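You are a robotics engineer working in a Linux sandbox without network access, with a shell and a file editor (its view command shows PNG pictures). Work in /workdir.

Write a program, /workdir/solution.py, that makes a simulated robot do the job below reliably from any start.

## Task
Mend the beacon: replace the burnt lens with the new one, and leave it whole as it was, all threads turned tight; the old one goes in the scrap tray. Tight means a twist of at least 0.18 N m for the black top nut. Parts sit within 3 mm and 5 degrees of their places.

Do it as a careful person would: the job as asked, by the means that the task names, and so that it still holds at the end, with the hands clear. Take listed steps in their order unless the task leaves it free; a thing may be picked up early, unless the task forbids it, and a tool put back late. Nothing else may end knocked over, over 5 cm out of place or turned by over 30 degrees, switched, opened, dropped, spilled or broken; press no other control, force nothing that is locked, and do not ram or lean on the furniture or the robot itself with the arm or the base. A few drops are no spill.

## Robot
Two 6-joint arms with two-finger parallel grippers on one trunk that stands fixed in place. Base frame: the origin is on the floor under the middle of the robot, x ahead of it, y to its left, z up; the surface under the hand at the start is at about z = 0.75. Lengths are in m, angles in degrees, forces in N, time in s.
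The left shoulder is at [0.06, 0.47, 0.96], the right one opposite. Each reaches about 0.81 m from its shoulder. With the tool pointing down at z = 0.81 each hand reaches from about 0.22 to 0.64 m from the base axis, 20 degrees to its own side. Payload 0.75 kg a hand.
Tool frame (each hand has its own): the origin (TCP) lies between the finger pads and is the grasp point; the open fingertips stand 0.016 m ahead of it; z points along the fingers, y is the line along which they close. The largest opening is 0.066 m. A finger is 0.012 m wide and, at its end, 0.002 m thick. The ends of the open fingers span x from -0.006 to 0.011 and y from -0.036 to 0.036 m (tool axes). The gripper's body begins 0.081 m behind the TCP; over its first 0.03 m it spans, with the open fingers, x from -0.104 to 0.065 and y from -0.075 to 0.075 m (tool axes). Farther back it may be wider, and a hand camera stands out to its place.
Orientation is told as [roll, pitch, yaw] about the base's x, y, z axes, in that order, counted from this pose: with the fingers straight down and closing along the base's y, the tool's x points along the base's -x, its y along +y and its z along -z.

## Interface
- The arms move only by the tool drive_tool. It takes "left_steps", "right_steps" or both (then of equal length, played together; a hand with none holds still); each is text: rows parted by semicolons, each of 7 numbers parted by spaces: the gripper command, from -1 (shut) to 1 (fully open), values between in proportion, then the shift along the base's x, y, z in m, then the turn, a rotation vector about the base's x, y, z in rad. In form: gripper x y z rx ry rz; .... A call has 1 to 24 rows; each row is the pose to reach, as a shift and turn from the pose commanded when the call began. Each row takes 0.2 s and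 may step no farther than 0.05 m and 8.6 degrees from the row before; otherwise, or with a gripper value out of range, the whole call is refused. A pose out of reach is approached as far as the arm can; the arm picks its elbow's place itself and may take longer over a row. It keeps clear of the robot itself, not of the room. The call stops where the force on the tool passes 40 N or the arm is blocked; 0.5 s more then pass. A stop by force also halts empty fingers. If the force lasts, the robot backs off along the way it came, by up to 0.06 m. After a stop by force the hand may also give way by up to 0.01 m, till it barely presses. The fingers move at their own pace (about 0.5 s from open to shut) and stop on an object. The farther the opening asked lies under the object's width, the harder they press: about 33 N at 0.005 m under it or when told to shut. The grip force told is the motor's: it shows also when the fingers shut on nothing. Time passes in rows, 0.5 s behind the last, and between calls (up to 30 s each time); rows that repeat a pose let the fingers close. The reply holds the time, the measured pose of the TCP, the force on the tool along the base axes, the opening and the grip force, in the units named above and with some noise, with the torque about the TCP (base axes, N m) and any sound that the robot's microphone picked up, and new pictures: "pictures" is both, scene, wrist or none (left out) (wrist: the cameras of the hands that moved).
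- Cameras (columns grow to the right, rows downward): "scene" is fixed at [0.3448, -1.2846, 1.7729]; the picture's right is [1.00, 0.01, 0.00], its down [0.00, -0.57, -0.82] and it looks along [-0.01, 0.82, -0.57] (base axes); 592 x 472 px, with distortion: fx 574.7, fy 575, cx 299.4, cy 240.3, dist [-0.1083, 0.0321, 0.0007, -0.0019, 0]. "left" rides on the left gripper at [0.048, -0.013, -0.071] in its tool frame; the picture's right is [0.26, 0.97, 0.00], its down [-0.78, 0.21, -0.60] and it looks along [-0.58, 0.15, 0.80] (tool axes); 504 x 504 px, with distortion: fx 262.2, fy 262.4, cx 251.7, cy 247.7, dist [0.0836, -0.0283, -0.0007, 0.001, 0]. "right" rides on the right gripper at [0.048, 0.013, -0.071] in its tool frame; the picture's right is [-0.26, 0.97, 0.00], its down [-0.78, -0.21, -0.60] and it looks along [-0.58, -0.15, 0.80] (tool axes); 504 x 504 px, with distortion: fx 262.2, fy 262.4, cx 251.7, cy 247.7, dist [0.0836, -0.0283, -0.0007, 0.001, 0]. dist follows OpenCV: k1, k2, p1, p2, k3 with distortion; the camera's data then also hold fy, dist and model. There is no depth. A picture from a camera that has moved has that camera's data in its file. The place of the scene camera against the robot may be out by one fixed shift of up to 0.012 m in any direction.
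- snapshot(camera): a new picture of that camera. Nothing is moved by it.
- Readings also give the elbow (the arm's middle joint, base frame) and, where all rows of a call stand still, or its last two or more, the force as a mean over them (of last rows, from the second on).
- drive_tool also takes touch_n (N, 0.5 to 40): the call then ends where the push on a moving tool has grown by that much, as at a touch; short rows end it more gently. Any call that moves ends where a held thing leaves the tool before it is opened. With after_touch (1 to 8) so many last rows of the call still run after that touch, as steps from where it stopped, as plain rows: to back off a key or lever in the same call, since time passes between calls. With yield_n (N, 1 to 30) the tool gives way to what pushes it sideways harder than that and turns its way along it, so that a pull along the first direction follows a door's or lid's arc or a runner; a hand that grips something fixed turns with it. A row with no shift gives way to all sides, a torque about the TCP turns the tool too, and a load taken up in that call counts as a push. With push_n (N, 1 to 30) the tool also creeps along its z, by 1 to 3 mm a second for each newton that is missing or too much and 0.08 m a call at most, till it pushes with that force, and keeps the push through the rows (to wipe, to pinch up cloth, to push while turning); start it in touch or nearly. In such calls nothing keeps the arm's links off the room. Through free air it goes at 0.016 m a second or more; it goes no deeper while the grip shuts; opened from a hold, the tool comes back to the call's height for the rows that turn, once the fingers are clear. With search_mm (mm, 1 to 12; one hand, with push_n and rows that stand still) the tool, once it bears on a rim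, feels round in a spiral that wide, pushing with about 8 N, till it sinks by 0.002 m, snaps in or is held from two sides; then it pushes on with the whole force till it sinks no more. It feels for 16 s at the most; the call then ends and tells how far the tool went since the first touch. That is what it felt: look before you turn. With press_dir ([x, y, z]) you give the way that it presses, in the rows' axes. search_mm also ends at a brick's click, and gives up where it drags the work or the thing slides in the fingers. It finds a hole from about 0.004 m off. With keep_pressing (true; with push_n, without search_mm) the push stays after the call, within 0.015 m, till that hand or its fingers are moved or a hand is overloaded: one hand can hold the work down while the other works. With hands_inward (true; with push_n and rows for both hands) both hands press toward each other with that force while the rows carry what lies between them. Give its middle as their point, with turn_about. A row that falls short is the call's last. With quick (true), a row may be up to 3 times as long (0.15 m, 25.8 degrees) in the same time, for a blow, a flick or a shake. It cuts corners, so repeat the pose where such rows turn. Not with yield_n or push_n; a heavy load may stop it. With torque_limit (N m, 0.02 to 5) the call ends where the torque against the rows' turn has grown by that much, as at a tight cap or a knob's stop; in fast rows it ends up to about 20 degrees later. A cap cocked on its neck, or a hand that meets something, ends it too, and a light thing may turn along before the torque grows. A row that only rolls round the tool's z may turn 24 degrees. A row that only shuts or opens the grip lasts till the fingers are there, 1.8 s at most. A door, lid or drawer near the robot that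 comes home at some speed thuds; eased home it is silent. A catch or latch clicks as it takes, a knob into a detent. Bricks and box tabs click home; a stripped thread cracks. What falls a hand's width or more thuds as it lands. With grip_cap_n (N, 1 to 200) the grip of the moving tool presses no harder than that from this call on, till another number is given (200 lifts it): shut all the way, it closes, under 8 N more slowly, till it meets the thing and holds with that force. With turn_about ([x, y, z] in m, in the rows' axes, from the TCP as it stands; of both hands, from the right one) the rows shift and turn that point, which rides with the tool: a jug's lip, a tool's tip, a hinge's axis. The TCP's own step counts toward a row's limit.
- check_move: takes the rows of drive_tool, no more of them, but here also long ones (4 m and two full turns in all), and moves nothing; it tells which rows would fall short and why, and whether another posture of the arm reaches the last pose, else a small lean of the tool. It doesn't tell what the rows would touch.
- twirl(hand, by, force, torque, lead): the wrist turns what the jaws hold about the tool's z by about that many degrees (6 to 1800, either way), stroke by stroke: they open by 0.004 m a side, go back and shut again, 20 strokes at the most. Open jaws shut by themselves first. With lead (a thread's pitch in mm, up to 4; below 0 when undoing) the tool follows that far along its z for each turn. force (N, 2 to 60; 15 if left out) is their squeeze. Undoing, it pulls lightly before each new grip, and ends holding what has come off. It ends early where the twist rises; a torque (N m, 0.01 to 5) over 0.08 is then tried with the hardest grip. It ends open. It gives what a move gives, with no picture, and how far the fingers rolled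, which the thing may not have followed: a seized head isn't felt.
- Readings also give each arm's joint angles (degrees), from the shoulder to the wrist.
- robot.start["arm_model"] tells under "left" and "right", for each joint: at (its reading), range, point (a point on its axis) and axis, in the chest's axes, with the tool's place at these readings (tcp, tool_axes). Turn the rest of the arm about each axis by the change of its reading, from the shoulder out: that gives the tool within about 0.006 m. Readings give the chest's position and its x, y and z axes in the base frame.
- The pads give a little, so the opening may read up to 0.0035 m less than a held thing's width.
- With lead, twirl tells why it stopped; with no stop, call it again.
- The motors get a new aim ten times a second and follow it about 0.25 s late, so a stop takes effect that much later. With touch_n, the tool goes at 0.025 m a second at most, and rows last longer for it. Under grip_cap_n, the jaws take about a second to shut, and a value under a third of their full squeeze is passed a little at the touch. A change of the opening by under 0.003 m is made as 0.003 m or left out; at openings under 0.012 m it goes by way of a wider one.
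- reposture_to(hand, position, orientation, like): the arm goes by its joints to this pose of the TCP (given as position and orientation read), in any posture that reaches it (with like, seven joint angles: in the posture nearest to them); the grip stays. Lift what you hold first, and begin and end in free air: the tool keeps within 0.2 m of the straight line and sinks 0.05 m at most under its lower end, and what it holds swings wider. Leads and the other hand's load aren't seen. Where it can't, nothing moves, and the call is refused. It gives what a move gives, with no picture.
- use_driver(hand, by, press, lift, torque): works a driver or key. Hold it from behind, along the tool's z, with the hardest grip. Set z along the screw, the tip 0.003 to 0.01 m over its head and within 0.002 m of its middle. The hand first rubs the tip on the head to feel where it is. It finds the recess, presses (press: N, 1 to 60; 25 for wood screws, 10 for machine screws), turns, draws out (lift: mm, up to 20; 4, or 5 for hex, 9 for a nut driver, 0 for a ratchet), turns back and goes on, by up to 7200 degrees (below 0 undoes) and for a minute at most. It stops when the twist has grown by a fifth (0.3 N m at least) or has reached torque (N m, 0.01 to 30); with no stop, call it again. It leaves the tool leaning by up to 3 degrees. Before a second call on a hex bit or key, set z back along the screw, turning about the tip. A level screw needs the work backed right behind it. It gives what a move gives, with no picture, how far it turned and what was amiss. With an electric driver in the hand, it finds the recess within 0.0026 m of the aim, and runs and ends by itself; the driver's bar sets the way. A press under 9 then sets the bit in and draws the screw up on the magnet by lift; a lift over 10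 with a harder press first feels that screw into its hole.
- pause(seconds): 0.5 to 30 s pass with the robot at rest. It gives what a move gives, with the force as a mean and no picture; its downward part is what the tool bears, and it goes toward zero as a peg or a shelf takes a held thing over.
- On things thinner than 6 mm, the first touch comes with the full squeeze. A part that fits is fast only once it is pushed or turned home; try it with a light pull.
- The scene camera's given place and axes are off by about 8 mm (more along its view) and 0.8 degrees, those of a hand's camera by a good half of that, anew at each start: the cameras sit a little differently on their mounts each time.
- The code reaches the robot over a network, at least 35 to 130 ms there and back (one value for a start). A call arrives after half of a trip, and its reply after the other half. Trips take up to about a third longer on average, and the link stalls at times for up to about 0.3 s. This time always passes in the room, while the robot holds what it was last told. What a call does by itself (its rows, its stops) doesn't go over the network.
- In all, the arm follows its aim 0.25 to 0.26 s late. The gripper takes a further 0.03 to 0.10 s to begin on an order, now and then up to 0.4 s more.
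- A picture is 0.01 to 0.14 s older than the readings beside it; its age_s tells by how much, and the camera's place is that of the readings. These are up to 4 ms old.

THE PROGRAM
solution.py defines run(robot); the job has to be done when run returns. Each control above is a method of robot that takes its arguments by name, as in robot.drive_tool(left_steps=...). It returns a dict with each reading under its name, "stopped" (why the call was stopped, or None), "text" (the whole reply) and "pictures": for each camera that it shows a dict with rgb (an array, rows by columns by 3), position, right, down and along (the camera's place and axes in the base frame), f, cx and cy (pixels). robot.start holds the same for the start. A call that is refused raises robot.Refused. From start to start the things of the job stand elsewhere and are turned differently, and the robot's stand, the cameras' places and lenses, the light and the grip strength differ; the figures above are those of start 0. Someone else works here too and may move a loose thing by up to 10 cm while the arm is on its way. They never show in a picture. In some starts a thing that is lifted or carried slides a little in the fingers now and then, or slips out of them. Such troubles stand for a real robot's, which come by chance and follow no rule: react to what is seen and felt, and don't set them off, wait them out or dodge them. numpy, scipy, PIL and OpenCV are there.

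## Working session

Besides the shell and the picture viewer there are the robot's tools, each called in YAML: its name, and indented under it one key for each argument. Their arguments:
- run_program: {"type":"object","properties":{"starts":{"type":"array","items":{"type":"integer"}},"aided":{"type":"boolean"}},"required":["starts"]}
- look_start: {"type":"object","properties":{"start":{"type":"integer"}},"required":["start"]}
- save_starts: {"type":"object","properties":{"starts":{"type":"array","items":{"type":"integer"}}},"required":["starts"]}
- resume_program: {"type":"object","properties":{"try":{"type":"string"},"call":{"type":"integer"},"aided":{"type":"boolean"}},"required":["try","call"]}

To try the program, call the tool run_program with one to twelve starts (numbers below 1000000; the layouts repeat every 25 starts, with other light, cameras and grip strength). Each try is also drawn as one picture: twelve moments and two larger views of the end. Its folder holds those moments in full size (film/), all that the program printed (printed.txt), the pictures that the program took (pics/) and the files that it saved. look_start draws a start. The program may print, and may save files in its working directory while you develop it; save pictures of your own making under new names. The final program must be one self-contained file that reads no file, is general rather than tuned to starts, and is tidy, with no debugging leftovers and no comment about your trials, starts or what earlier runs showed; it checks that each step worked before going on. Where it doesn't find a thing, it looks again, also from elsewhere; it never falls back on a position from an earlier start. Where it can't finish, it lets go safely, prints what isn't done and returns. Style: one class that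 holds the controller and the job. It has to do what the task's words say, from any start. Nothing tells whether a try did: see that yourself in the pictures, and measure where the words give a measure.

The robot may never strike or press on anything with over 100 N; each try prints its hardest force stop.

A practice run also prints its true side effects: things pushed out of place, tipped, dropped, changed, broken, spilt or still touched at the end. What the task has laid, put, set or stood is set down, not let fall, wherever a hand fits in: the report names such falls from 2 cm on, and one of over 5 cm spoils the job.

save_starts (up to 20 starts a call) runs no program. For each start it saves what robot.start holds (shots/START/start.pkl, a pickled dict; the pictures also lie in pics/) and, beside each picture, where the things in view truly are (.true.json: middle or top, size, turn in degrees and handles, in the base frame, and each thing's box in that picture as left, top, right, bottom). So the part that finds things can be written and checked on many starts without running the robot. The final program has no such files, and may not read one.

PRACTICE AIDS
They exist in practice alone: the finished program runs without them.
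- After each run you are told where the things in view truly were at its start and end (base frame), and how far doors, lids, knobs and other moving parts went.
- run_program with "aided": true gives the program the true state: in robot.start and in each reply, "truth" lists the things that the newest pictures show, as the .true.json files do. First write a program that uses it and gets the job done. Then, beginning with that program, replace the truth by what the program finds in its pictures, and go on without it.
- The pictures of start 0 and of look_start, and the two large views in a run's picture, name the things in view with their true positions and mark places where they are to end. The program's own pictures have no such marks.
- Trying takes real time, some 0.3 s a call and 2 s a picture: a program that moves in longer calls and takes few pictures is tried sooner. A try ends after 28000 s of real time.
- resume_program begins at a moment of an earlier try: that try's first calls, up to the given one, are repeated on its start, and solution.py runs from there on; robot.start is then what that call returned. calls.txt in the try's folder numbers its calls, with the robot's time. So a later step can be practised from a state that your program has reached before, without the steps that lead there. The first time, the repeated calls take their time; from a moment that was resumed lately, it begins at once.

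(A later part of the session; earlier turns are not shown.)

View /workdir/v/scenes0.png

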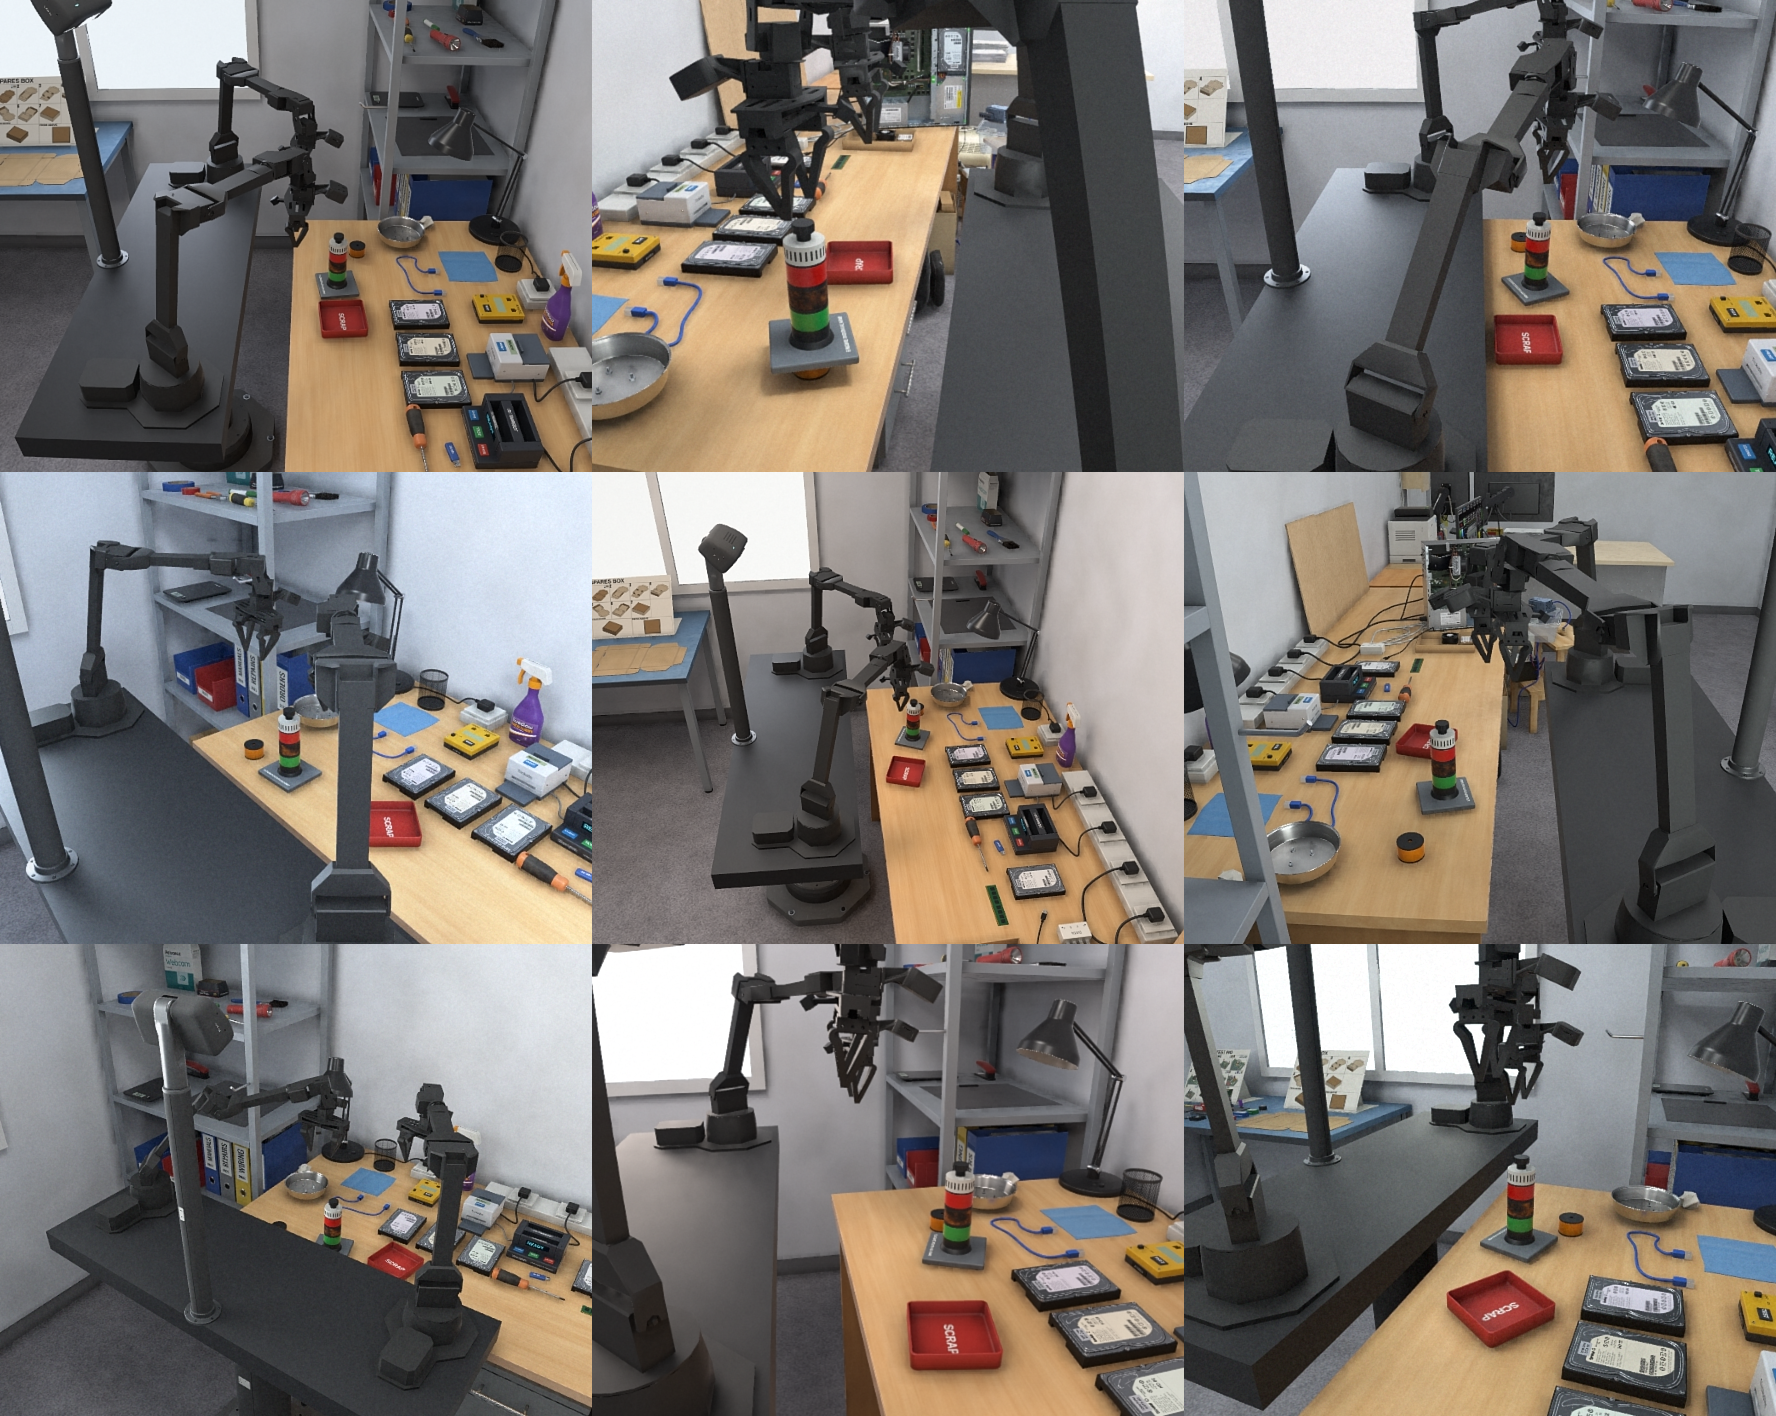

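View /workdir/v/scenes1.png

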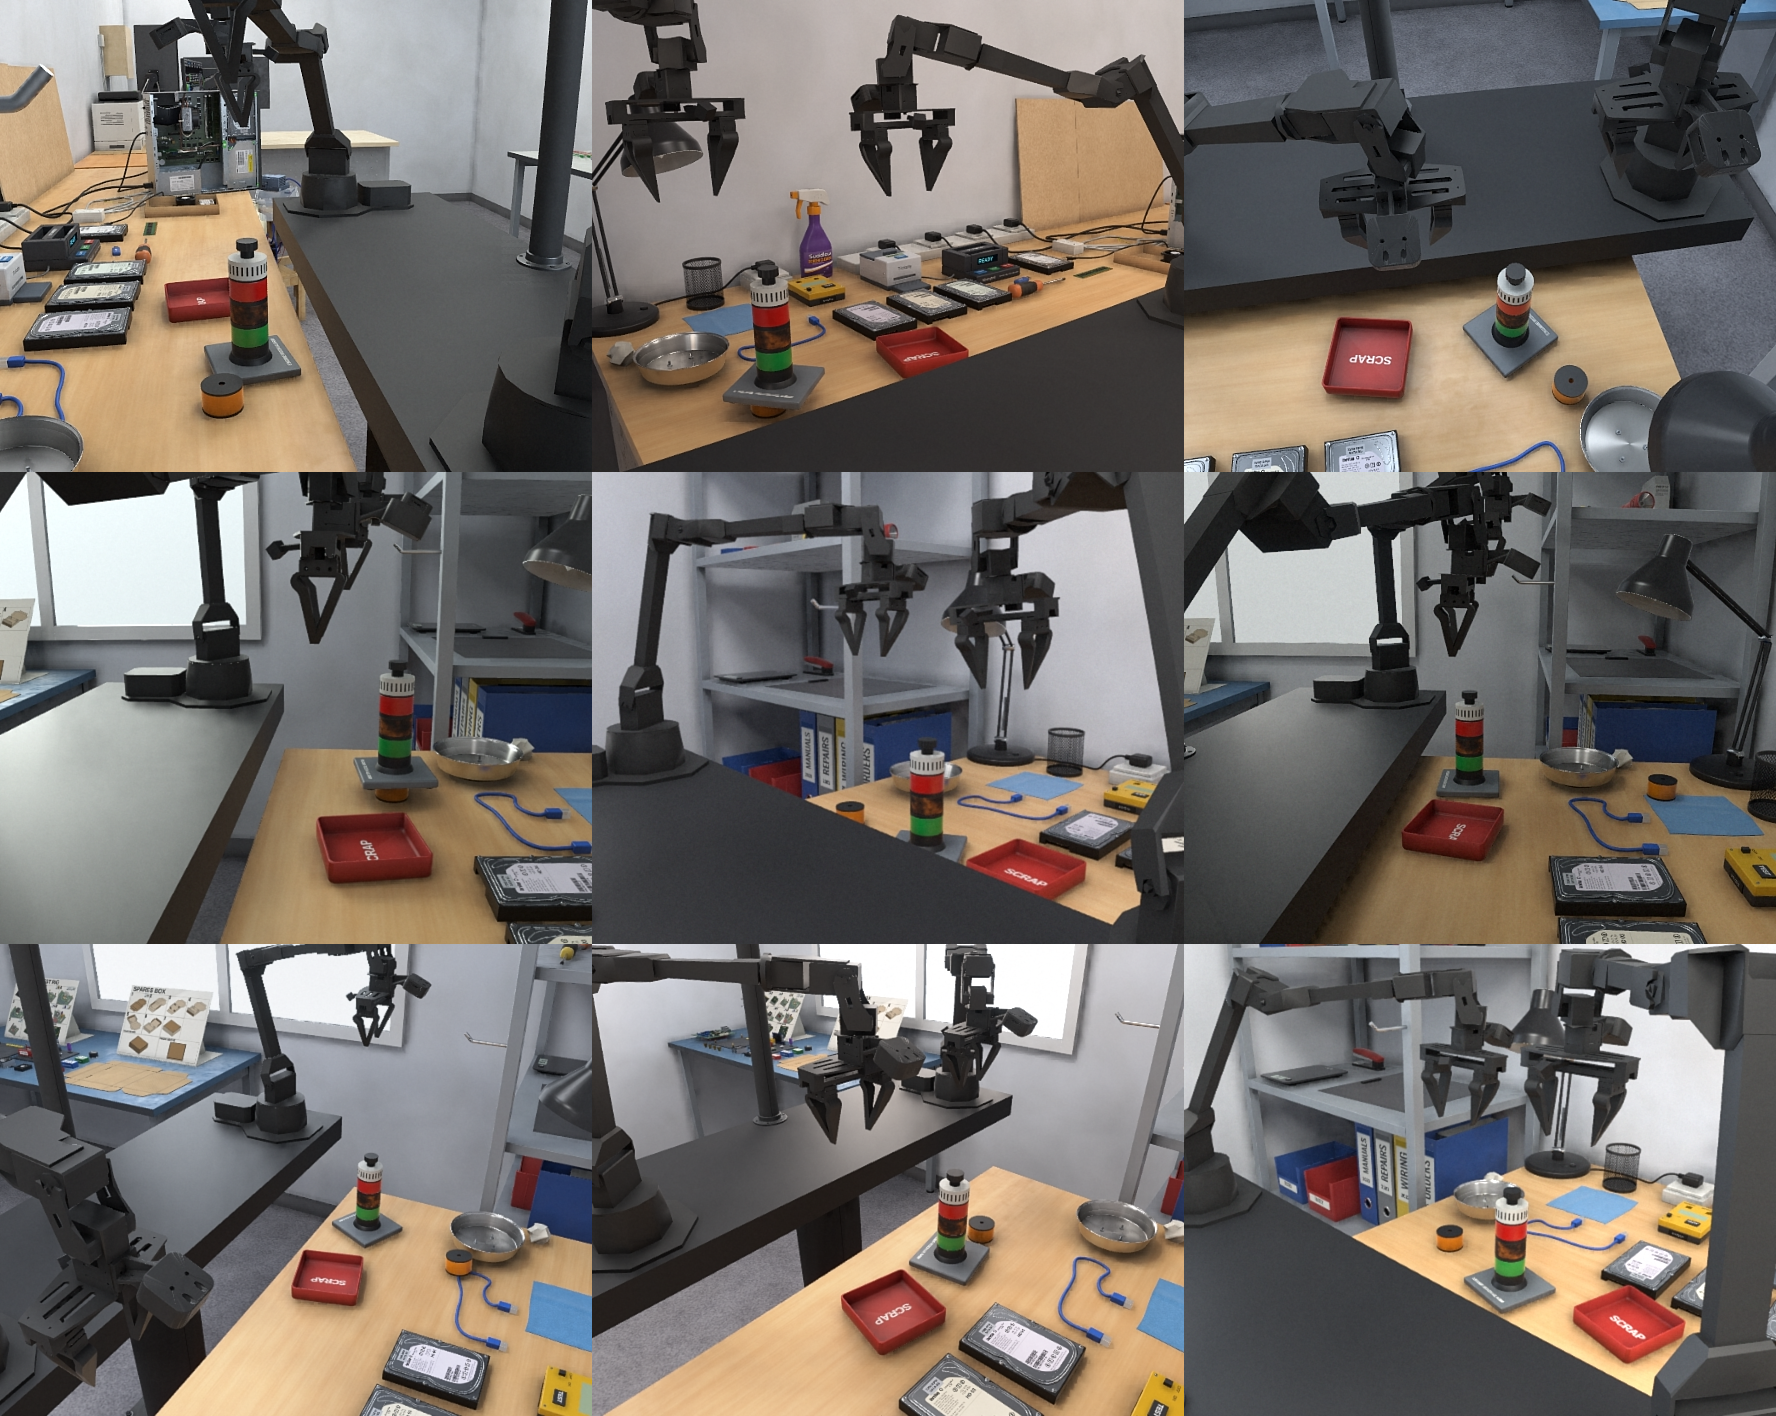

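View /workdir/v/scenes2.png

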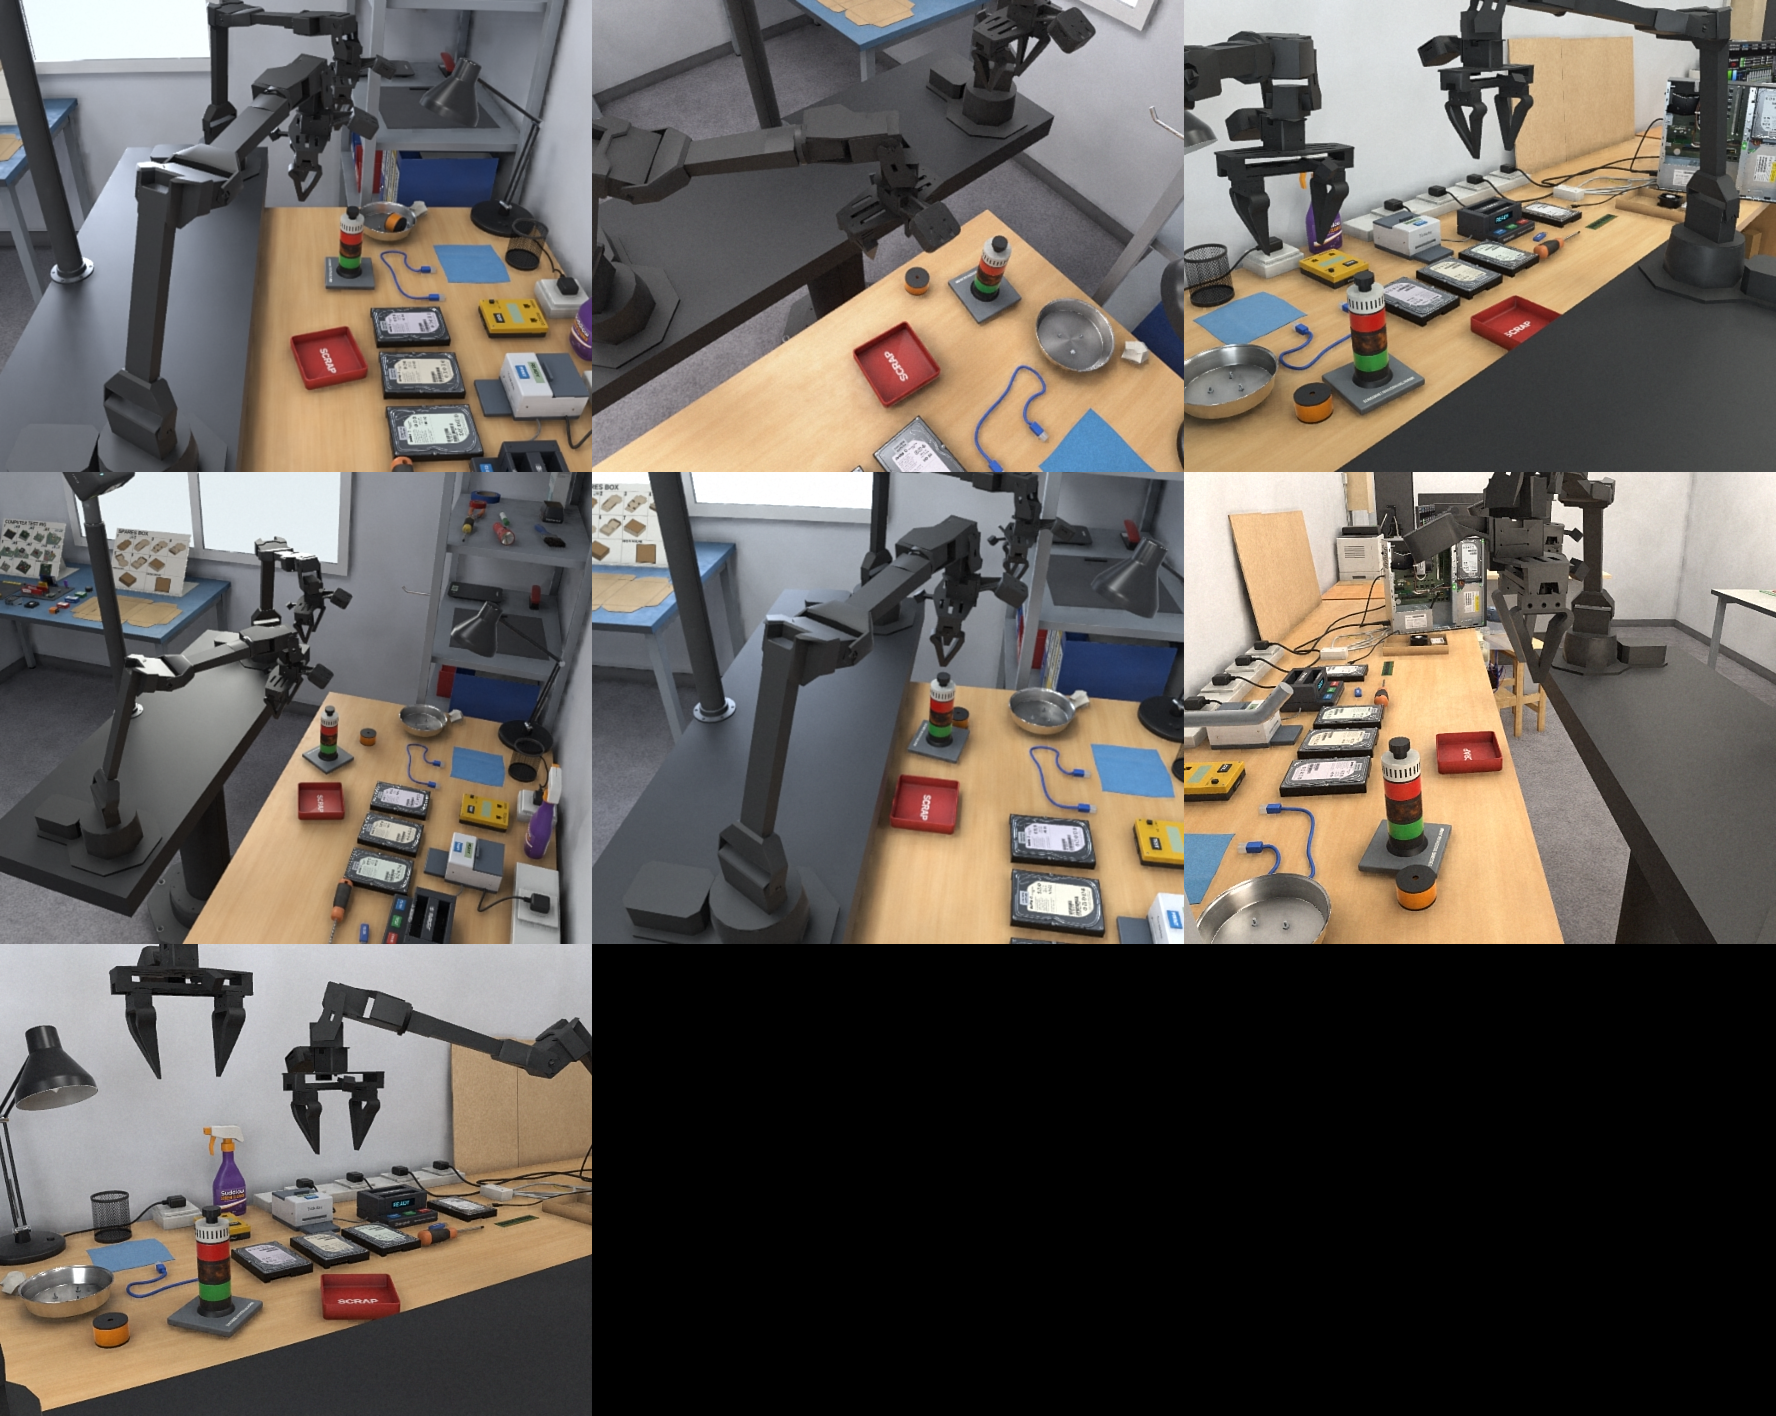

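```bash
cd /workdir; python3 -c "
from PIL import Image
import json
W=Image.new('RGB',(1600,900))
for i,s in enumerate([1,9,12,11]):
    im=Image.open(f'shots/{s}/pics/000_scene.png').convert('RGB')
    T={t['name']:t for t in json.load(open(f'shots/{s}/pics/000_scene.true.json'))['things']}
    b=T['burnt lens']['box']; cx=(b[0]+b[2])//2; cy=(b[1]+b[3])//2+10
    W.paste(im.crop((cx-45,cy-100,cx+45,cy+102)).resize((400,900),Image.BICUBIC),(i*400,0))
W.save('v/z.png')
"
```

```text
(no output)
```

View /workdir/v/z.png

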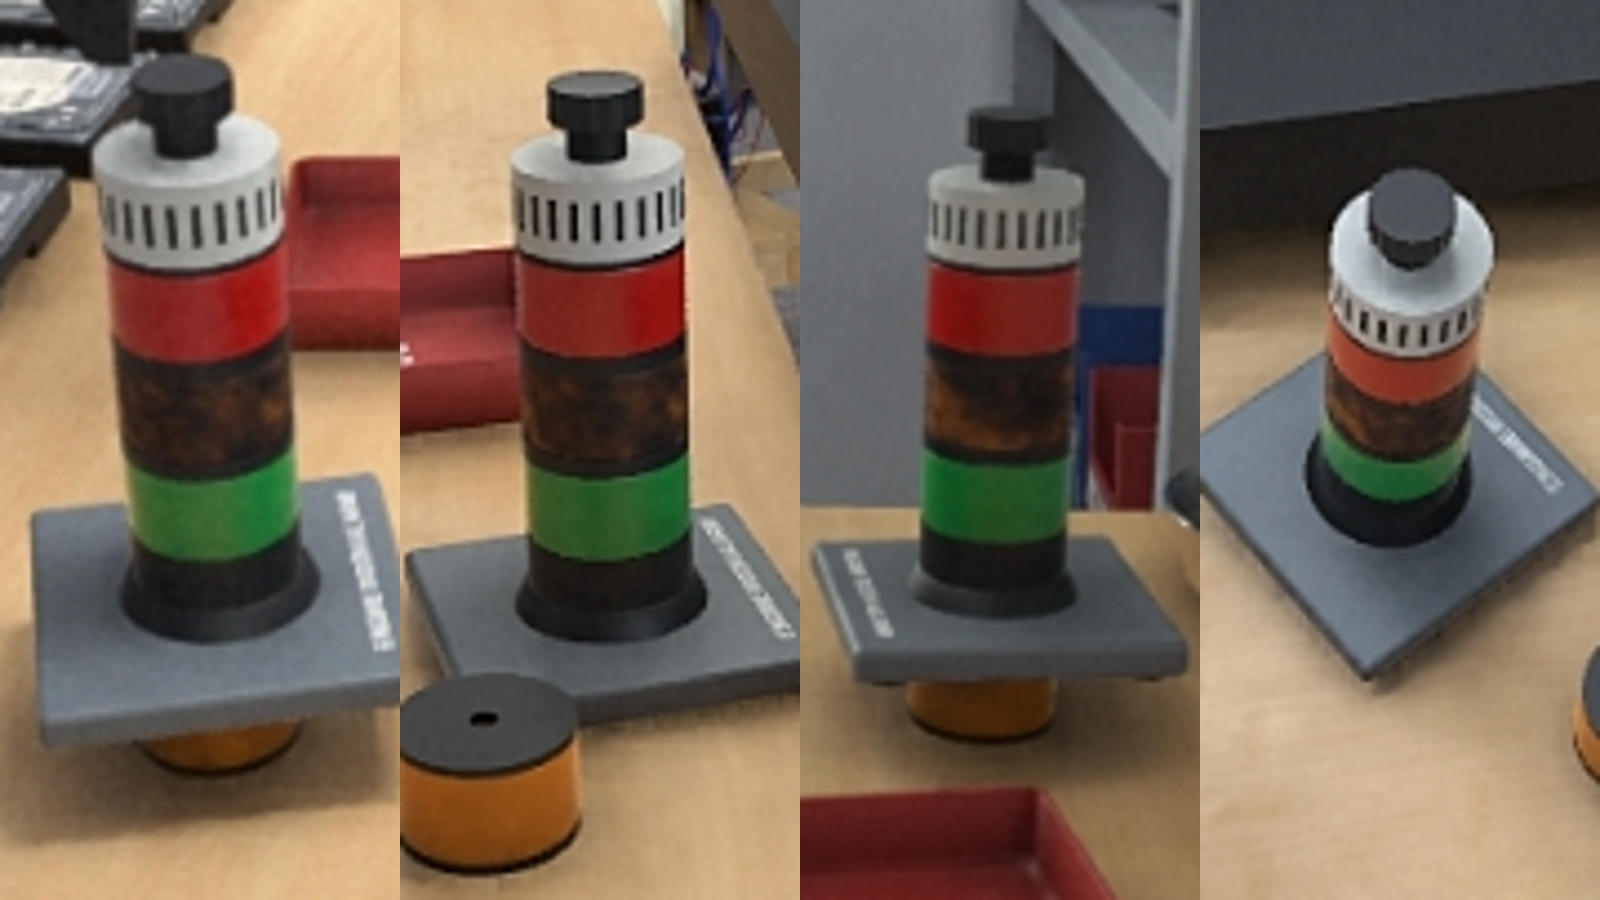

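```bash
cd /workdir; mkdir -p dev; cat > dev/base.py <<'E'
import numpy as np, pickle, os, time
from scipy.spatial.transform import Rotation as Rot
R0=np.diag([-1.,1.,-1.])
def ori2R(o): return Rot.from_euler('xyz',o,degrees=True).as_matrix()@R0
def R2ori(R): return Rot.from_matrix(R@R0).as_euler('xyz',degrees=True)
class B:
    def __init__(s,robot):
        s.r=robot; s.last=robot.start; s.log=[('start',{},robot.start)]; s.grip={'left':1.,'right':1.}
        for h in s.grip:
            if s.last[h+'_finger_force']>1: s.grip[h]=-1.
    def call(s,name,**k):
        o=getattr(s.r,name)(**k)
        if 'left_position' in o or 'right_position' in o: s.last={**s.last,**o}
        s.log.append((name,k,o)); return o
    def pose(s,h): return np.array(s.last[h+'_position']),ori2R(s.last[h+'_orientation'])
    def rel(s,h,d=(0,0,0),rv=(0,0,0),g=None,step=0.03,hold=0,**k):
        if g is not None: s.grip[h]=g
        d=np.array(d,float); rv=np.array(rv,float)
        n=max(1,int(np.ceil(max(np.linalg.norm(d)/step,np.linalg.norm(rv)/0.14))))
        i=0
        while i<n:
            m=min(n-i,24-hold)
            rows=[[s.grip[h],*(d*j/n),*(rv*j/n)] for j in range(1,m+1)]
            i+=m
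            if i==n: rows+= [rows[-1]]*hold
            o=s.call('drive_tool',**{h+'_steps':';'.join(' '.join(f'{v:.5f}' for v in r) for r in rows)},**k)
            if o['stopped']: print('stopped',o['stopped']); break
        return o
    def goto(s,h,p,R,it=3,**k):
        for i in range(it):
            p0,R1=s.pose(h)
            s.rel(h,np.array(p)-p0,Rot.from_matrix(R@R1.T).as_rotvec(),**k)
            p0,R1=s.pose(h)
            print('  goto',h,i,'err mm',np.round((p0-p)*1e3,1),'deg',np.round(Rot.from_matrix(R1@R.T).as_rotvec(degrees=True),1),'F',s.last[h+'_contact_force'],s.last[h+'_torque'])
    def snap(s,c): return s.call('snapshot',camera=c)
    def save(s): pickle.dump(s.log,open('log.pkl','wb'))
E
cat > dev/e1.py <<'E'
def run(robot):
    b=B(robot)
    print(os.getcwd(), os.listdir('.'), os.path.exists('/workdir/dev'), [a for a in dir(robot) if a[0]!='_'])
    T={t['name']:t for t in robot.start['truth']} if isinstance(robot.start['truth'],list) else robot.start['truth']
    print(T)
    c=np.array([0.289,0.106,0])
    try:
        o=b.call('check_move',left_steps='1 0.3 -0.3 -0.1 0 0 0'); print(o)
        b.goto('right',[0.33,-0.25,1.05],ori2R([0,0,0]))
        for z in [1.10,1.03,0.98,0.95]:
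            b.goto('left',c+[0,0,z],ori2R([0,0,0]))
            o=b.snap('left')
        print(o['text'], o.keys())
        for yaw in [-30,-60,-90,30,60]:
            b.goto('left',c+[0,0,0.96],ori2R([0,0,yaw]))
            o=b.snap('left')
        b.snap('scene')
        print(b.log[-3][2]['text'])
    finally:
        b.save()
E
cat dev/base.py dev/e1.py > solution.py
```

```text
(no output)
```

run_program:
  starts: [9]
  aided: true

```text
start 9: the program ran to its end; ended at 35 s after 41 calls; force stops 0; side effects: none; picture: runs/003_start9/film.png
truly, at the start (base frame, m): beacon base middle [0.289, 0.106, 0.833], turned -80.0 degrees; green lens middle [0.289, 0.106, 0.802], turned -80.0 degrees; new lens middle [0.33, 0.205, 0.766], turned -85.0 degrees; red lens middle [0.289, 0.106, 0.866], turned -80.0 degrees; white sounder middle [0.289, 0.106, 0.894], turned -80.0 degrees; black top nut middle [0.289, 0.106, 0.917], turned -80.0 degrees; burnt lens middle [0.289, 0.106, 0.834], turned -80.0 degrees; col scrap top [0.355, -0.117, 0.754], turned -83.0 degrees; scrap tray middle [0.355, -0.117, 0.764], turned -83.0 degrees; hard drive middle [0.542, -0.035, 0.76], turned -89.0 degrees; hard drive middle [0.543, -0.166, 0.76], turned -91.0 degrees; case screw middle [0.522, 0.323, 0.768], turned 10.0 degrees; steel parts dish middle [0.54, 0.335, 0.771], turned -90.0 degrees
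truly, at the end (base frame, m): beacon base middle [0.289, 0.106, 0.833], turned -80.0 degrees; green lens middle [0.289, 0.106, 0.802], turned -80.0 degrees; new lens middle [0.33, 0.205, 0.766], turned -85.0 degrees; red lens middle [0.289, 0.106, 0.866], turned -80.0 degrees; white sounder middle [0.289, 0.106, 0.894], turned -80.0 degrees; black top nut middle [0.289, 0.106, 0.917], turned -80.0 degrees; burnt lens middle [0.289, 0.106, 0.834], turned -80.0 degrees; col scrap top [0.355, -0.117, 0.754], turned -83.0 degrees; scrap tray middle [0.355, -0.117, 0.764], turned -83.0 degrees; patch lead middle [0.553, 0.159, 0.753]; hard drive middle [0.542, -0.035, 0.76], turned -89.0 degrees; hard drive middle [0.542, -0.295, 0.76], turned -89.0 degrees; hard drive middle [0.543, -0.166, 0.76], turned -91.0 degrees; case screw middle [0.522, 0.323, 0.768], turned 10.0 degrees; cross screwdriver middle [0.485, -0.455, 0.765], turned -86.0 degrees; right patch plug middle [0.618, 0.06, 0.757], turned -90.0 degrees
truly, parts that move: dock clone button slides from 0 (shut) to 2 (open) mm: -0 at the start, -0 to -0 on the way, -0 at the end; dock test button slides from 0 (shut) to 2 (open) mm: -0 at the start, -0 to -0 on the way, -0 at the end
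F [0.4, 0.4, 0.8] [0.02, 0.06, -0.05]
  goto left 1 err mm [ 1.3  1.  -1.3] deg [-0.1 -0.3  0.1] F [0.5, -0.7, 0.7] [0.03, 0.05, -0.02]
  goto left 2 err mm [-1.   1.9 -1.6] deg [0.3 0.2 0.1] F [-0.6, 0.9, -0.4] [-0.02, -0.02, 0.01]
taken dict_keys(['stopped', 'text', 'taken', 'truth', 'pictures'])
  goto left 0 err mm [-1.4 -0.6 -2.1] deg [0.3 0.6 0.2] F [-1.9, 3.0, -0.5] [0.01, -0.02, 0.05]
  goto left 1 err mm [-0.2 -2.2 -1.8] deg [-0.1  0.3 -0.2] F [0.6, -1.5, 0.8] [0.0, 0.05, 0.02]
  goto left 2 err mm [ 0.5 -1.6 -2.6] deg [ 0.1 -0.1 -0.3] F [2.4, -2.8, 0.2] [0.02, 0.05, 0.04]
  goto left 0 err mm [-0.5  0.1 -1.8] deg [0.1 0.6 0.1] F [1.6, -3.4, -0.6] [-0.03, -0.06, 0.05]
  goto left 1 err mm [-0.5  0.4  0.1] deg [-0.   0.4 -0.1] F [2.1, -3.2, -0.3] [0.05, 0.04, 0.03]
  goto left 2 err mm [1.2 0.2 0.5] deg [-0.3 -0.1 -0.1] F [2.0, -3.3, -0.4] [0.02, 0.04, -0.01]
  goto left 0 err mm [-2.1  2.   1. ] deg [0.2 0.7 0.4] F [-0.7, 0.9, -1.0] [-0.02, -0.02, 0.0]
  goto left 1 err mm [-0.2 -0.3  1.1] deg [-0.5  0.2 -0. ] F [0.3, 0.9, -0.7] [0.0, 0.04, 0.04]
  goto left 2 err mm [ 1.4 -0.1  1. ] deg [-0.4 -0.2 -0.1] F [0.9, -0.2, -1.2] [0.0, 0.03, 0.04]
  goto left 0 err mm [-0.3  1.   2.7] deg [ 2.3  0.2 -0.8] F [-1.3, 2.1, -0.2] [0.02, 0.03, -0.05]
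  goto left 1 err mm [ 0.3 -2.9 -3.7] deg [0.6 0.2 0. ] F [1.9, -2.0, 0.5] [0.04, 0.0, 0.0]
  goto left 2 err mm [-0.5 -0.9 -1.7] deg [-0.1 -0.1  0.2] F [2.2, -3.6, 0.1] [0.04, 0.0, -0.02]
  goto left 0 err mm [ 0.6  2.2 -1.1] deg [ 0.5 -0.2 -0.2] F [1.5, -1.9, -0.1] [0.0, 0.01, -0.05]
  goto left 1 err mm [ 0.6  2.3 -1. ] deg [ 0.5 -0.2  0.4] F [0.0, 0.7, -1.0] [-0.04, 0.0, -0.02]
  goto left 2 err mm [0.6 0.6 0.3] deg [ 0.1 -0.   0.5] F [0.0, -0.1, -1.1] [0.02, -0.08, 0.01]
t: 34.6
left_position: [0.2896, 0.1066, 0.9603]
left_orientation: [0.0, -0.1, 60.5]
left_contact_force: [0.0, -0.1, -1.1]
left_torque: [0.02, -0.08, 0.01]
left_width: 0.066
left_finger_force: 0.0
left_joint angles: [57.8, 15.8, 0.0, 88.2, -0.1, 76.0, 118.2]
left_elbow: [0.1339, 0.3531, 1.233]
right_position: [0.3293, -0.2515, 1.0498]
right_orientation: [0.0, -0.1, 0.1]
right_contact_force: [1.4, 0.7, -1.0]
right_torque: [0.0, 0.01, -0.01]
right_width: 0.066
right_finger_force: 0.0
right_joint angles: [39.1, -2.4, 0.0, 94.8, 0.0, 87.5, 38.9]
right_elbow: [0.0961, -0.4401, 1.262]
left joints allow a turn about the tool's z of: [290.0, -50.0]
chest position: [-0.0001, 0.0, 0.9598]
chest axes: [[1.0, 0.0, 0.0], [0.0, 1.0, 0.0], [0.0, 0.0, 1.0]]
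```

```bash
cd /workdir; ls -R runs/003_start9 | head -50; head -c 3500 runs/003_start9/printed.txt; head -20 runs/003_start9/calls.txt | cut -c1-200
```

```text
runs/003_start9:
calls.txt
film
film.png
log.pkl
pics
printed.txt
solution.py

runs/003_start9/film:
00_0s.png
01_6s.png
02_6s.png
03_12s.png
04_18s.png
05_24s.png
06_24s.png
07_30s.png
08_35s.png
09_35s.png
10_35s.png
11_35s.png

runs/003_start9/pics:
000_left.json
000_left.png
000_right.json
000_right.png
000_scene.json
000_scene.png
009_left.json
009_left.png
013_left.json
013_left.png
018_left.json
018_left.png
022_left.json
022_left.png
027_left.json
027_left.png
031_left.json
031_left.png
036_left.json
036_left.png
041_left.json
041_left.png
046_left.json
046_left.png
047_scene.json
047_scene.png
/workdir/runs/003_start9 ['.link', 'solution.py', 'printed.txt', 'pics'] True ['Refused', 'start']
{'beacon base': {'name': 'beacon base', 'centre': [0.289, 0.106, 0.833], 'size': [0.11, 0.11, 0.166], 'yaw': -80.0, 'tilt': 0, 'foot_top_z': [0.75, 0.916]}, 'green lens': {'name': 'green lens', 'centre': [0.289, 0.106, 0.802], 'size': [0.05, 0.05, 0.032], 'yaw': -80.0, 'tilt': 0, 'foot_top_z': [0.786, 0.818]}, 'new lens': {'name': 'new lens', 'centre': [0.33, 0.205, 0.766], 'size': [0.05, 0.05, 0.032], 'yaw': -85.0, 'tilt': 0, 'foot_top_z': [0.75, 0.782]}, 'red lens': {'name': 'red lens', 'centre': [0.289, 0.106, 0.866], 'size': [0.05, 0.05, 0.032], 'yaw': -80.0, 'tilt': 0, 'foot_top_z': [0.85, 0.882]}, 'white sounder': {'name': 'white sounder', 'centre': [0.289, 0.106, 0.894], 'size': [0.05, 0.05, 0.024], 'yaw': -80.0, 'tilt': 0, 'foot_top_z': [0.882, 0.906]}, 'black top nut': {'name': 'black top nut', 'centre': [0.289, 0.106, 0.917], 'size': [0.028, 0.028, 0.022], 'yaw': -80.0, 'tilt': 0, 'foot_top_z': [0.906, 0.928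]}, 'burnt lens': {'name': 'burnt lens', 'centre': [0.289, 0.106, 0.834], 'size': [0.05, 0.05, 0.032], 'yaw': -80.0, 'tilt': 0, 'foot_top_z': [0.818, 0.85]}, 'col scrap': {'name': 'col scrap', 'top': [0.355, -0.117, 0.754], 'size': [0.114, 0.114], 'yaw': -83.0}, 'scrap tray': {'name': 'scrap tray', 'centre': [0.355, -0.117, 0.764], 'size': [0.12, 0.12, 0.028], 'yaw': -83.0, 'tilt': 0, 'foot_top_z': [0.75, 0.778]}, 'hard drive': {'name': 'hard drive', 'centre': [0.543, -0.166, 0.76], 'size': [0.102, 0.147, 0.02], 'yaw': -91.0, 'tilt': 0, 'foot_top_z': [0.75, 0.77]}, 'case screw': {'name': 'case screw', 'centre': [0.522, 0.323, 0.768], 'size': [0.007, 0.008, 0.009], 'yaw': 10.0, 'tilt': 0, 'foot_top_z': [0.764, 0.773]}, 'steel parts dish': {'name': 'steel parts dish', 'centre': [0.54, 0.335, 0.771], 'size': [0.15, 0.146, 0.042], 'yaw': -90.0, 'tilt': 0, 'foot_top_z': [0.75, 0.792]}}
{'stopped': None, 'text': 'left hand would fall short: row 1 (row 1: the arm is stretched; short by 0.253 m and 0.0 degrees; no clear posture reaches the last pose from here)', 'left hand would fall short': 'row 1 (row 1: the arm is stretched; short by 0.253 m and 0.0 degrees; no clear posture reaches the last pose from here)', 'truth': [{'name': 'beacon base', 'centre': [0.289, 0.106, 0.833], 'size': [0.11, 0.11, 0.166], 'yaw': -80.0, 'tilt': 0, 'foot_top_z': [0.75, 0.916]}, {'name': 'green lens', 'centre': [0.289, 0.106, 0.802], 'size': [0.05, 0.05, 0.032], 'yaw': -80.0, 'tilt': 0, 'foot_top_z': [0.786, 0.818]}, {'name': 'new lens', 'centre': [0.33, 0.205, 0.766], 'size': [0.05, 0.05, 0.032], 'yaw': -85.0, 'tilt': 0, 'foot_top_z': [0.75, 0.782]}, {'name': 'red lens', 'centre': [0.289, 0.106, 0.866], 'size': [0.05, 0.05, 0.032], 'yaw': -80.0, 'tilt': 0, 'foot_top_z': [0.85, 0.882]}, {'name': 'white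 sounder', 'centre': [0.289, 0.106, 0.894], 'size': [0.05, 0.05, 0.024], 'yaw': -80.0, 'tilt': 0, 'foot_top_z': [0.882, 0.906]}, {'name': 'black top nut', 'centre': [0.289, 0.106, 0.917], 'size': [0.028, 0.028, 0.022], 'yaw': -80.0, 'tilt': 0, 'foot_top_z': [0.906, 0.928]}, {'name': 'burnt lens', 'centre': [0.289, 0.106, 0.834], 'size': [0.05, 0.05, 0.032], 'yaw': -80.0, 'tilt': 0, 'foot_top_z': [0.818, 0.85]}, {'name': 'col scrap', 'top': [0.355, -0.117, 0.754], 'size': [0.114, 0.114], 'yaw': -83.0}, {'name': 'scrap tray', 'centre': [0.355, -0.117, 0.764], 'size': [0.12, 0.12, 0.028], 'yaw': -83.0, 'tilt': 0, 'foot_top_z': [0.75, 0.778]}, {'name': 'hard d1 0.1 s check_move
2 2.3 s drive_tool
3 3.2 s drive_tool
4 4.0 s drive_tool
5 5.8 s drive_tool
6 6.7 s drive_tool
7 7.5 s drive_tool
8 7.6 s snapshot
9 8.8 s drive_tool
10 9.7 s drive_tool
11 10.5 s drive_tool
12 10.6 s snapshot
13 11.7 s drive_tool
14 12.5 s drive_tool
15 13.3 s drive_tool
16 13.4 s snapshot
17 14.5 s drive_tool
18 15.3 s drive_tool
19 16.2 s drive_tool
20 16.3 s snapshot
```

```bash
cd /workdir; cat > dev/mont.py <<'E'
import sys
from PIL import Image, ImageDraw
def mont(files,out,cols=3,scale=1.0):
    ims=[Image.open(f).convert('RGB') if isinstance(f,str) else Image.fromarray(f) for f in files]
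    w=int(max(i.width for i in ims)*scale); h=int(max(i.height for i in ims)*scale)
    W=Image.new('RGB',(w*min(cols,len(ims)),h*((len(ims)+cols-1)//cols)))
    for k,(f,im) in enumerate(zip(files,ims)):
        im=im.resize((int(im.width*scale),int(im.height*scale)),Image.LANCZOS)
        ImageDraw.Draw(im).text((3,3),f.split('/')[-1] if isinstance(f,str) else str(k),fill=(255,255,0))
        W.paste(im,((k%cols)*w,(k//cols)*h))
    W.save(out)
if __name__=='__main__':
    mont(sys.argv[4:],sys.argv[1],int(sys.argv[2]),float(sys.argv[3]))
E
python3 dev/mont.py v/m.png 3 1 $(ls runs/003_start9/pics/0[0-4]*_left.png | tail -9)
```

```text
(no output)
```

View /workdir/v/m.png

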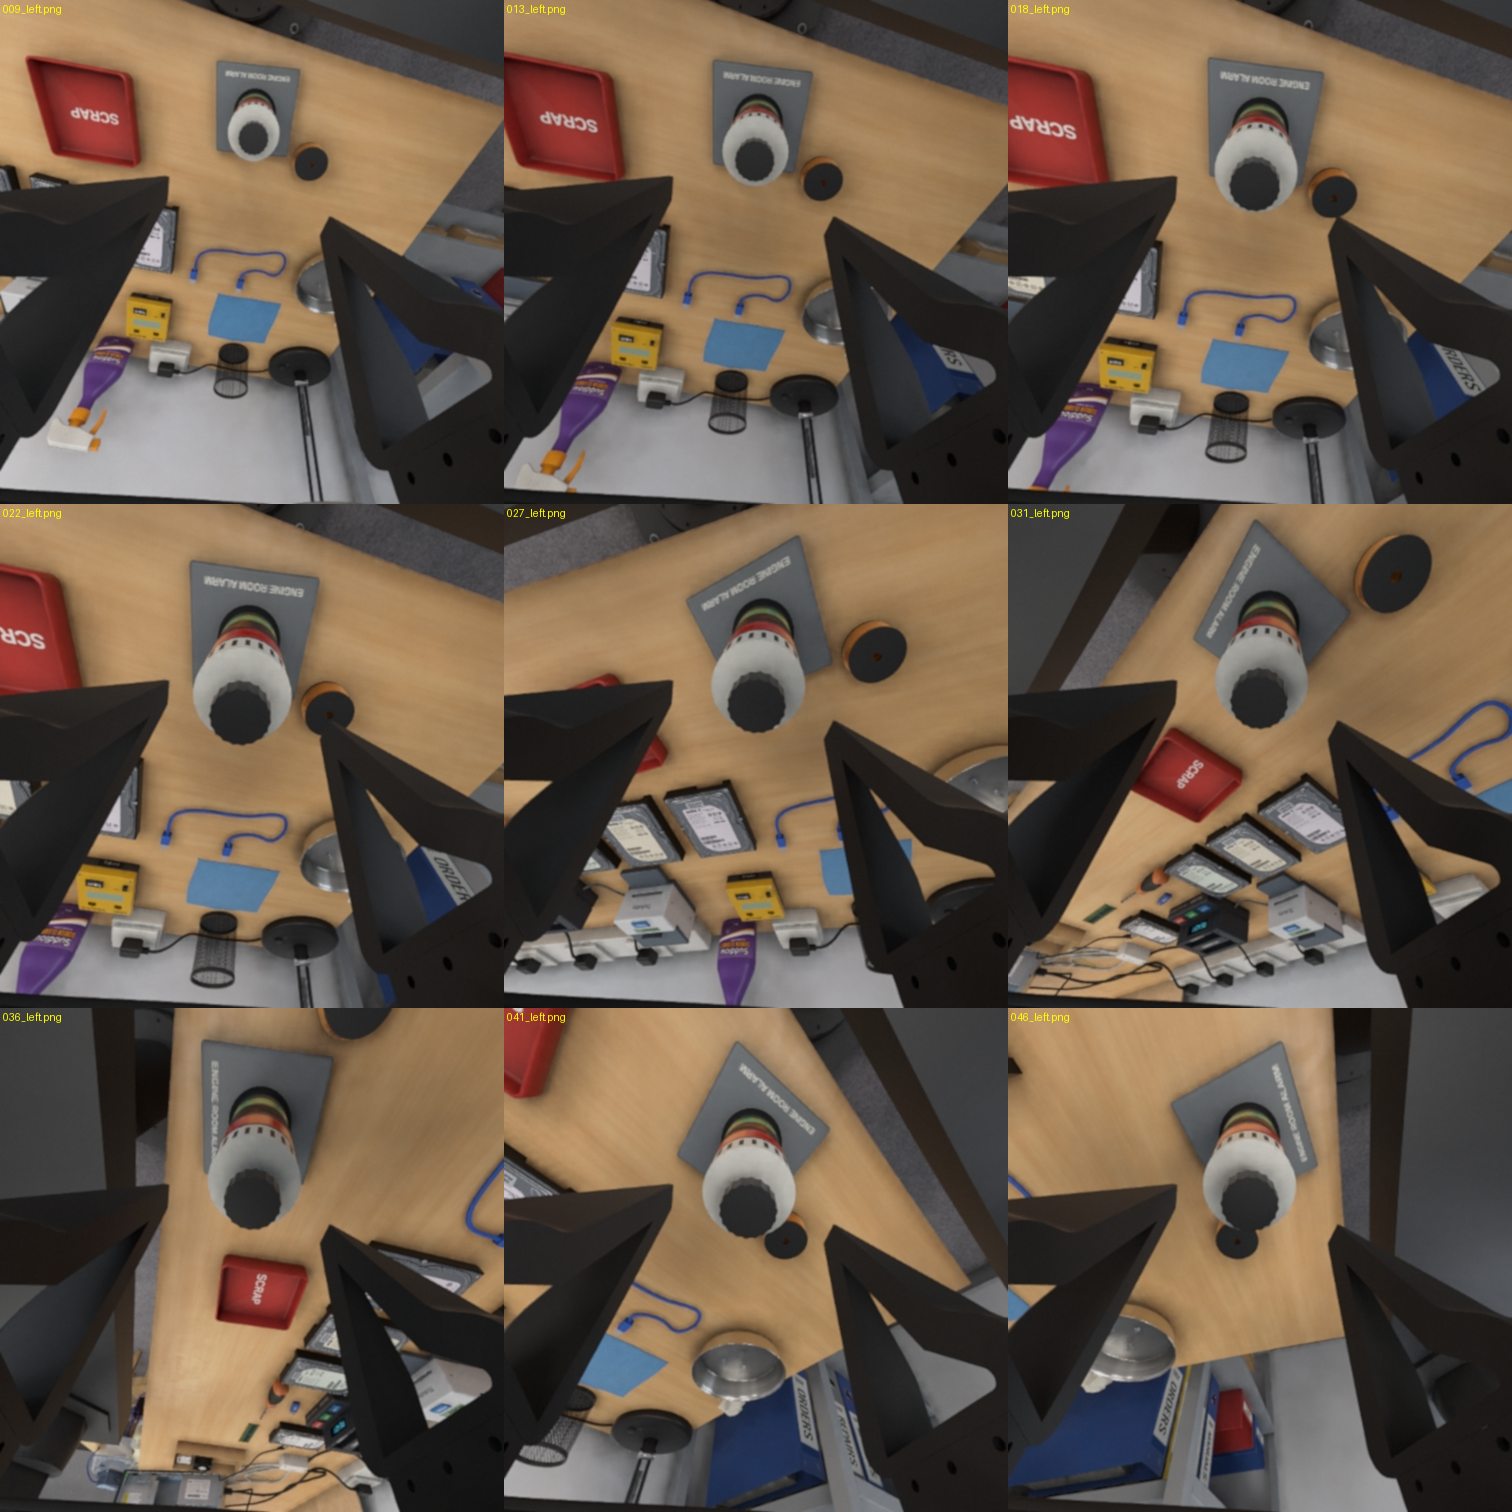

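```bash
cd /workdir; cat > dev/vis.py <<'E'
import numpy as np, cv2
from scipy.spatial.transform import Rotation as Rot
from scipy.ndimage import map_coordinates
class Cam:
    def __init__(s,p):
        s.C=np.array(p['position'],float); R=np.array([p['right'],p['down'],p['along']],float).T
        u,_,vt=np.linalg.svd(R); s.R=u@vt
        s.f=np.array([p['f'],p['fy']]); s.c=np.array([p['cx'],p['cy']]); s.k=np.array(p['dist']); s.rgb=p['rgb']
    def pix(s,q):
        x=q[...,:2]/q[...,2:]; r2=(x**2).sum(-1); k1,k2,p1,p2,k3=s.k
        g=1+r2*(k1+r2*(k2+r2*k3)); a,b=x[...,0],x[...,1]
        return np.stack([a*g+2*p1*a*b+p2*(r2+2*a*a),b*g+p1*(r2+2*b*b)+2*p2*a*b],-1)*s.f+s.c
    def proj(s,P,C=None,R=None):
        return s.pix((P-(s.C if C is None else C))@(s.R if R is None else R))
def circle(c,r,n=60):
    a=np.arange(n)*2*np.pi/n
    return np.array(c)+r*np.c_[np.cos(a),np.sin(a),0*a], np.c_[-np.sin(a),np.cos(a),0*a]
E
cat > dev/t1.py <<'E'
import sys; sys.path.insert(0,'dev')
from vis import *; import pickle; from mont import mont
L=pickle.load(open('runs/003_start9/log.pkl','rb'))
ims=[]
for n,k,o in L:
    if n=='snapshot' and k['camera']=='left':
        c=Cam(o['pictures']['left']); im=cv2.resize(c.rgb,None,fx=3,fy=3,interpolation=cv2.INTER_CUBIC)
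        P=[circle([.289,.106,.928],.014)[0],circle([.289,.106,.906],.025)[0],circle([.33,.205,.782],.025)[0]]
        a=np.radians(-80); Rz=Rot.from_euler('z',a).as_matrix()
        t=np.linspace(-.055,.055,20)
        for s in (-1,1):
            P.append(np.c_[t,0*t+s*.055,0*t]@Rz.T+[.289,.106,.762]);P.append(np.c_[0*t+s*.055,t,0*t]@Rz.T+[.289,.106,.762])
        for u in c.proj(np.vstack(P)): cv2.circle(im,tuple(np.round((u+.5)*3-.5).astype(int)),1,(0,255,255),-1)
        ims.append(im[60:860,400:1200])
mont([ims[i] for i in (3,6,8)],'v/m.png',3,0.75)
E
python3 dev/t1.py
cat > dev/e2.py <<'E'
def show(o): print('   |',' ; '.join(l for l in o['text'].split('\n') if not l.startswith(('right','chest','left_elbow'))))
def tr(o,names=('nut','base','sounder')): print('   T',[(t['name'],t['centre'],t['yaw'],t['tilt']) for t in o['truth'] if any(n in t['name'] for n in names)])
def run(robot):
    b=B(robot)
    c=np.array([0.289,0.106,0])
    try:
        b.goto('right',[0.33,-0.25,1.05],ori2R([0,0,0]),it=1)
        b.goto('left',c+[0,0,0.98],ori2R([0,0,0]),it=2)
        b.goto('left',c+[0,0,0.932],ori2R([0,0,0]),it=2)
        b.snap('left'); b.snap('scene')
        for g in (0.6,0.3):
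            o=b.rel('left',g=g,hold=2); show(o); b.snap('left')
        for i in range(8):
            o=b.call('twirl',hand='left',by=-360,force=20,lead=-1.0); show(o)
            o=b.snap('left'); tr(o)
            if 'off' in b.log[-2][2]['text']: break
        b.snap('scene')
    finally:
        b.save()
E
cat dev/base.py dev/e2.py > solution.py
```

```text
(no output)
```

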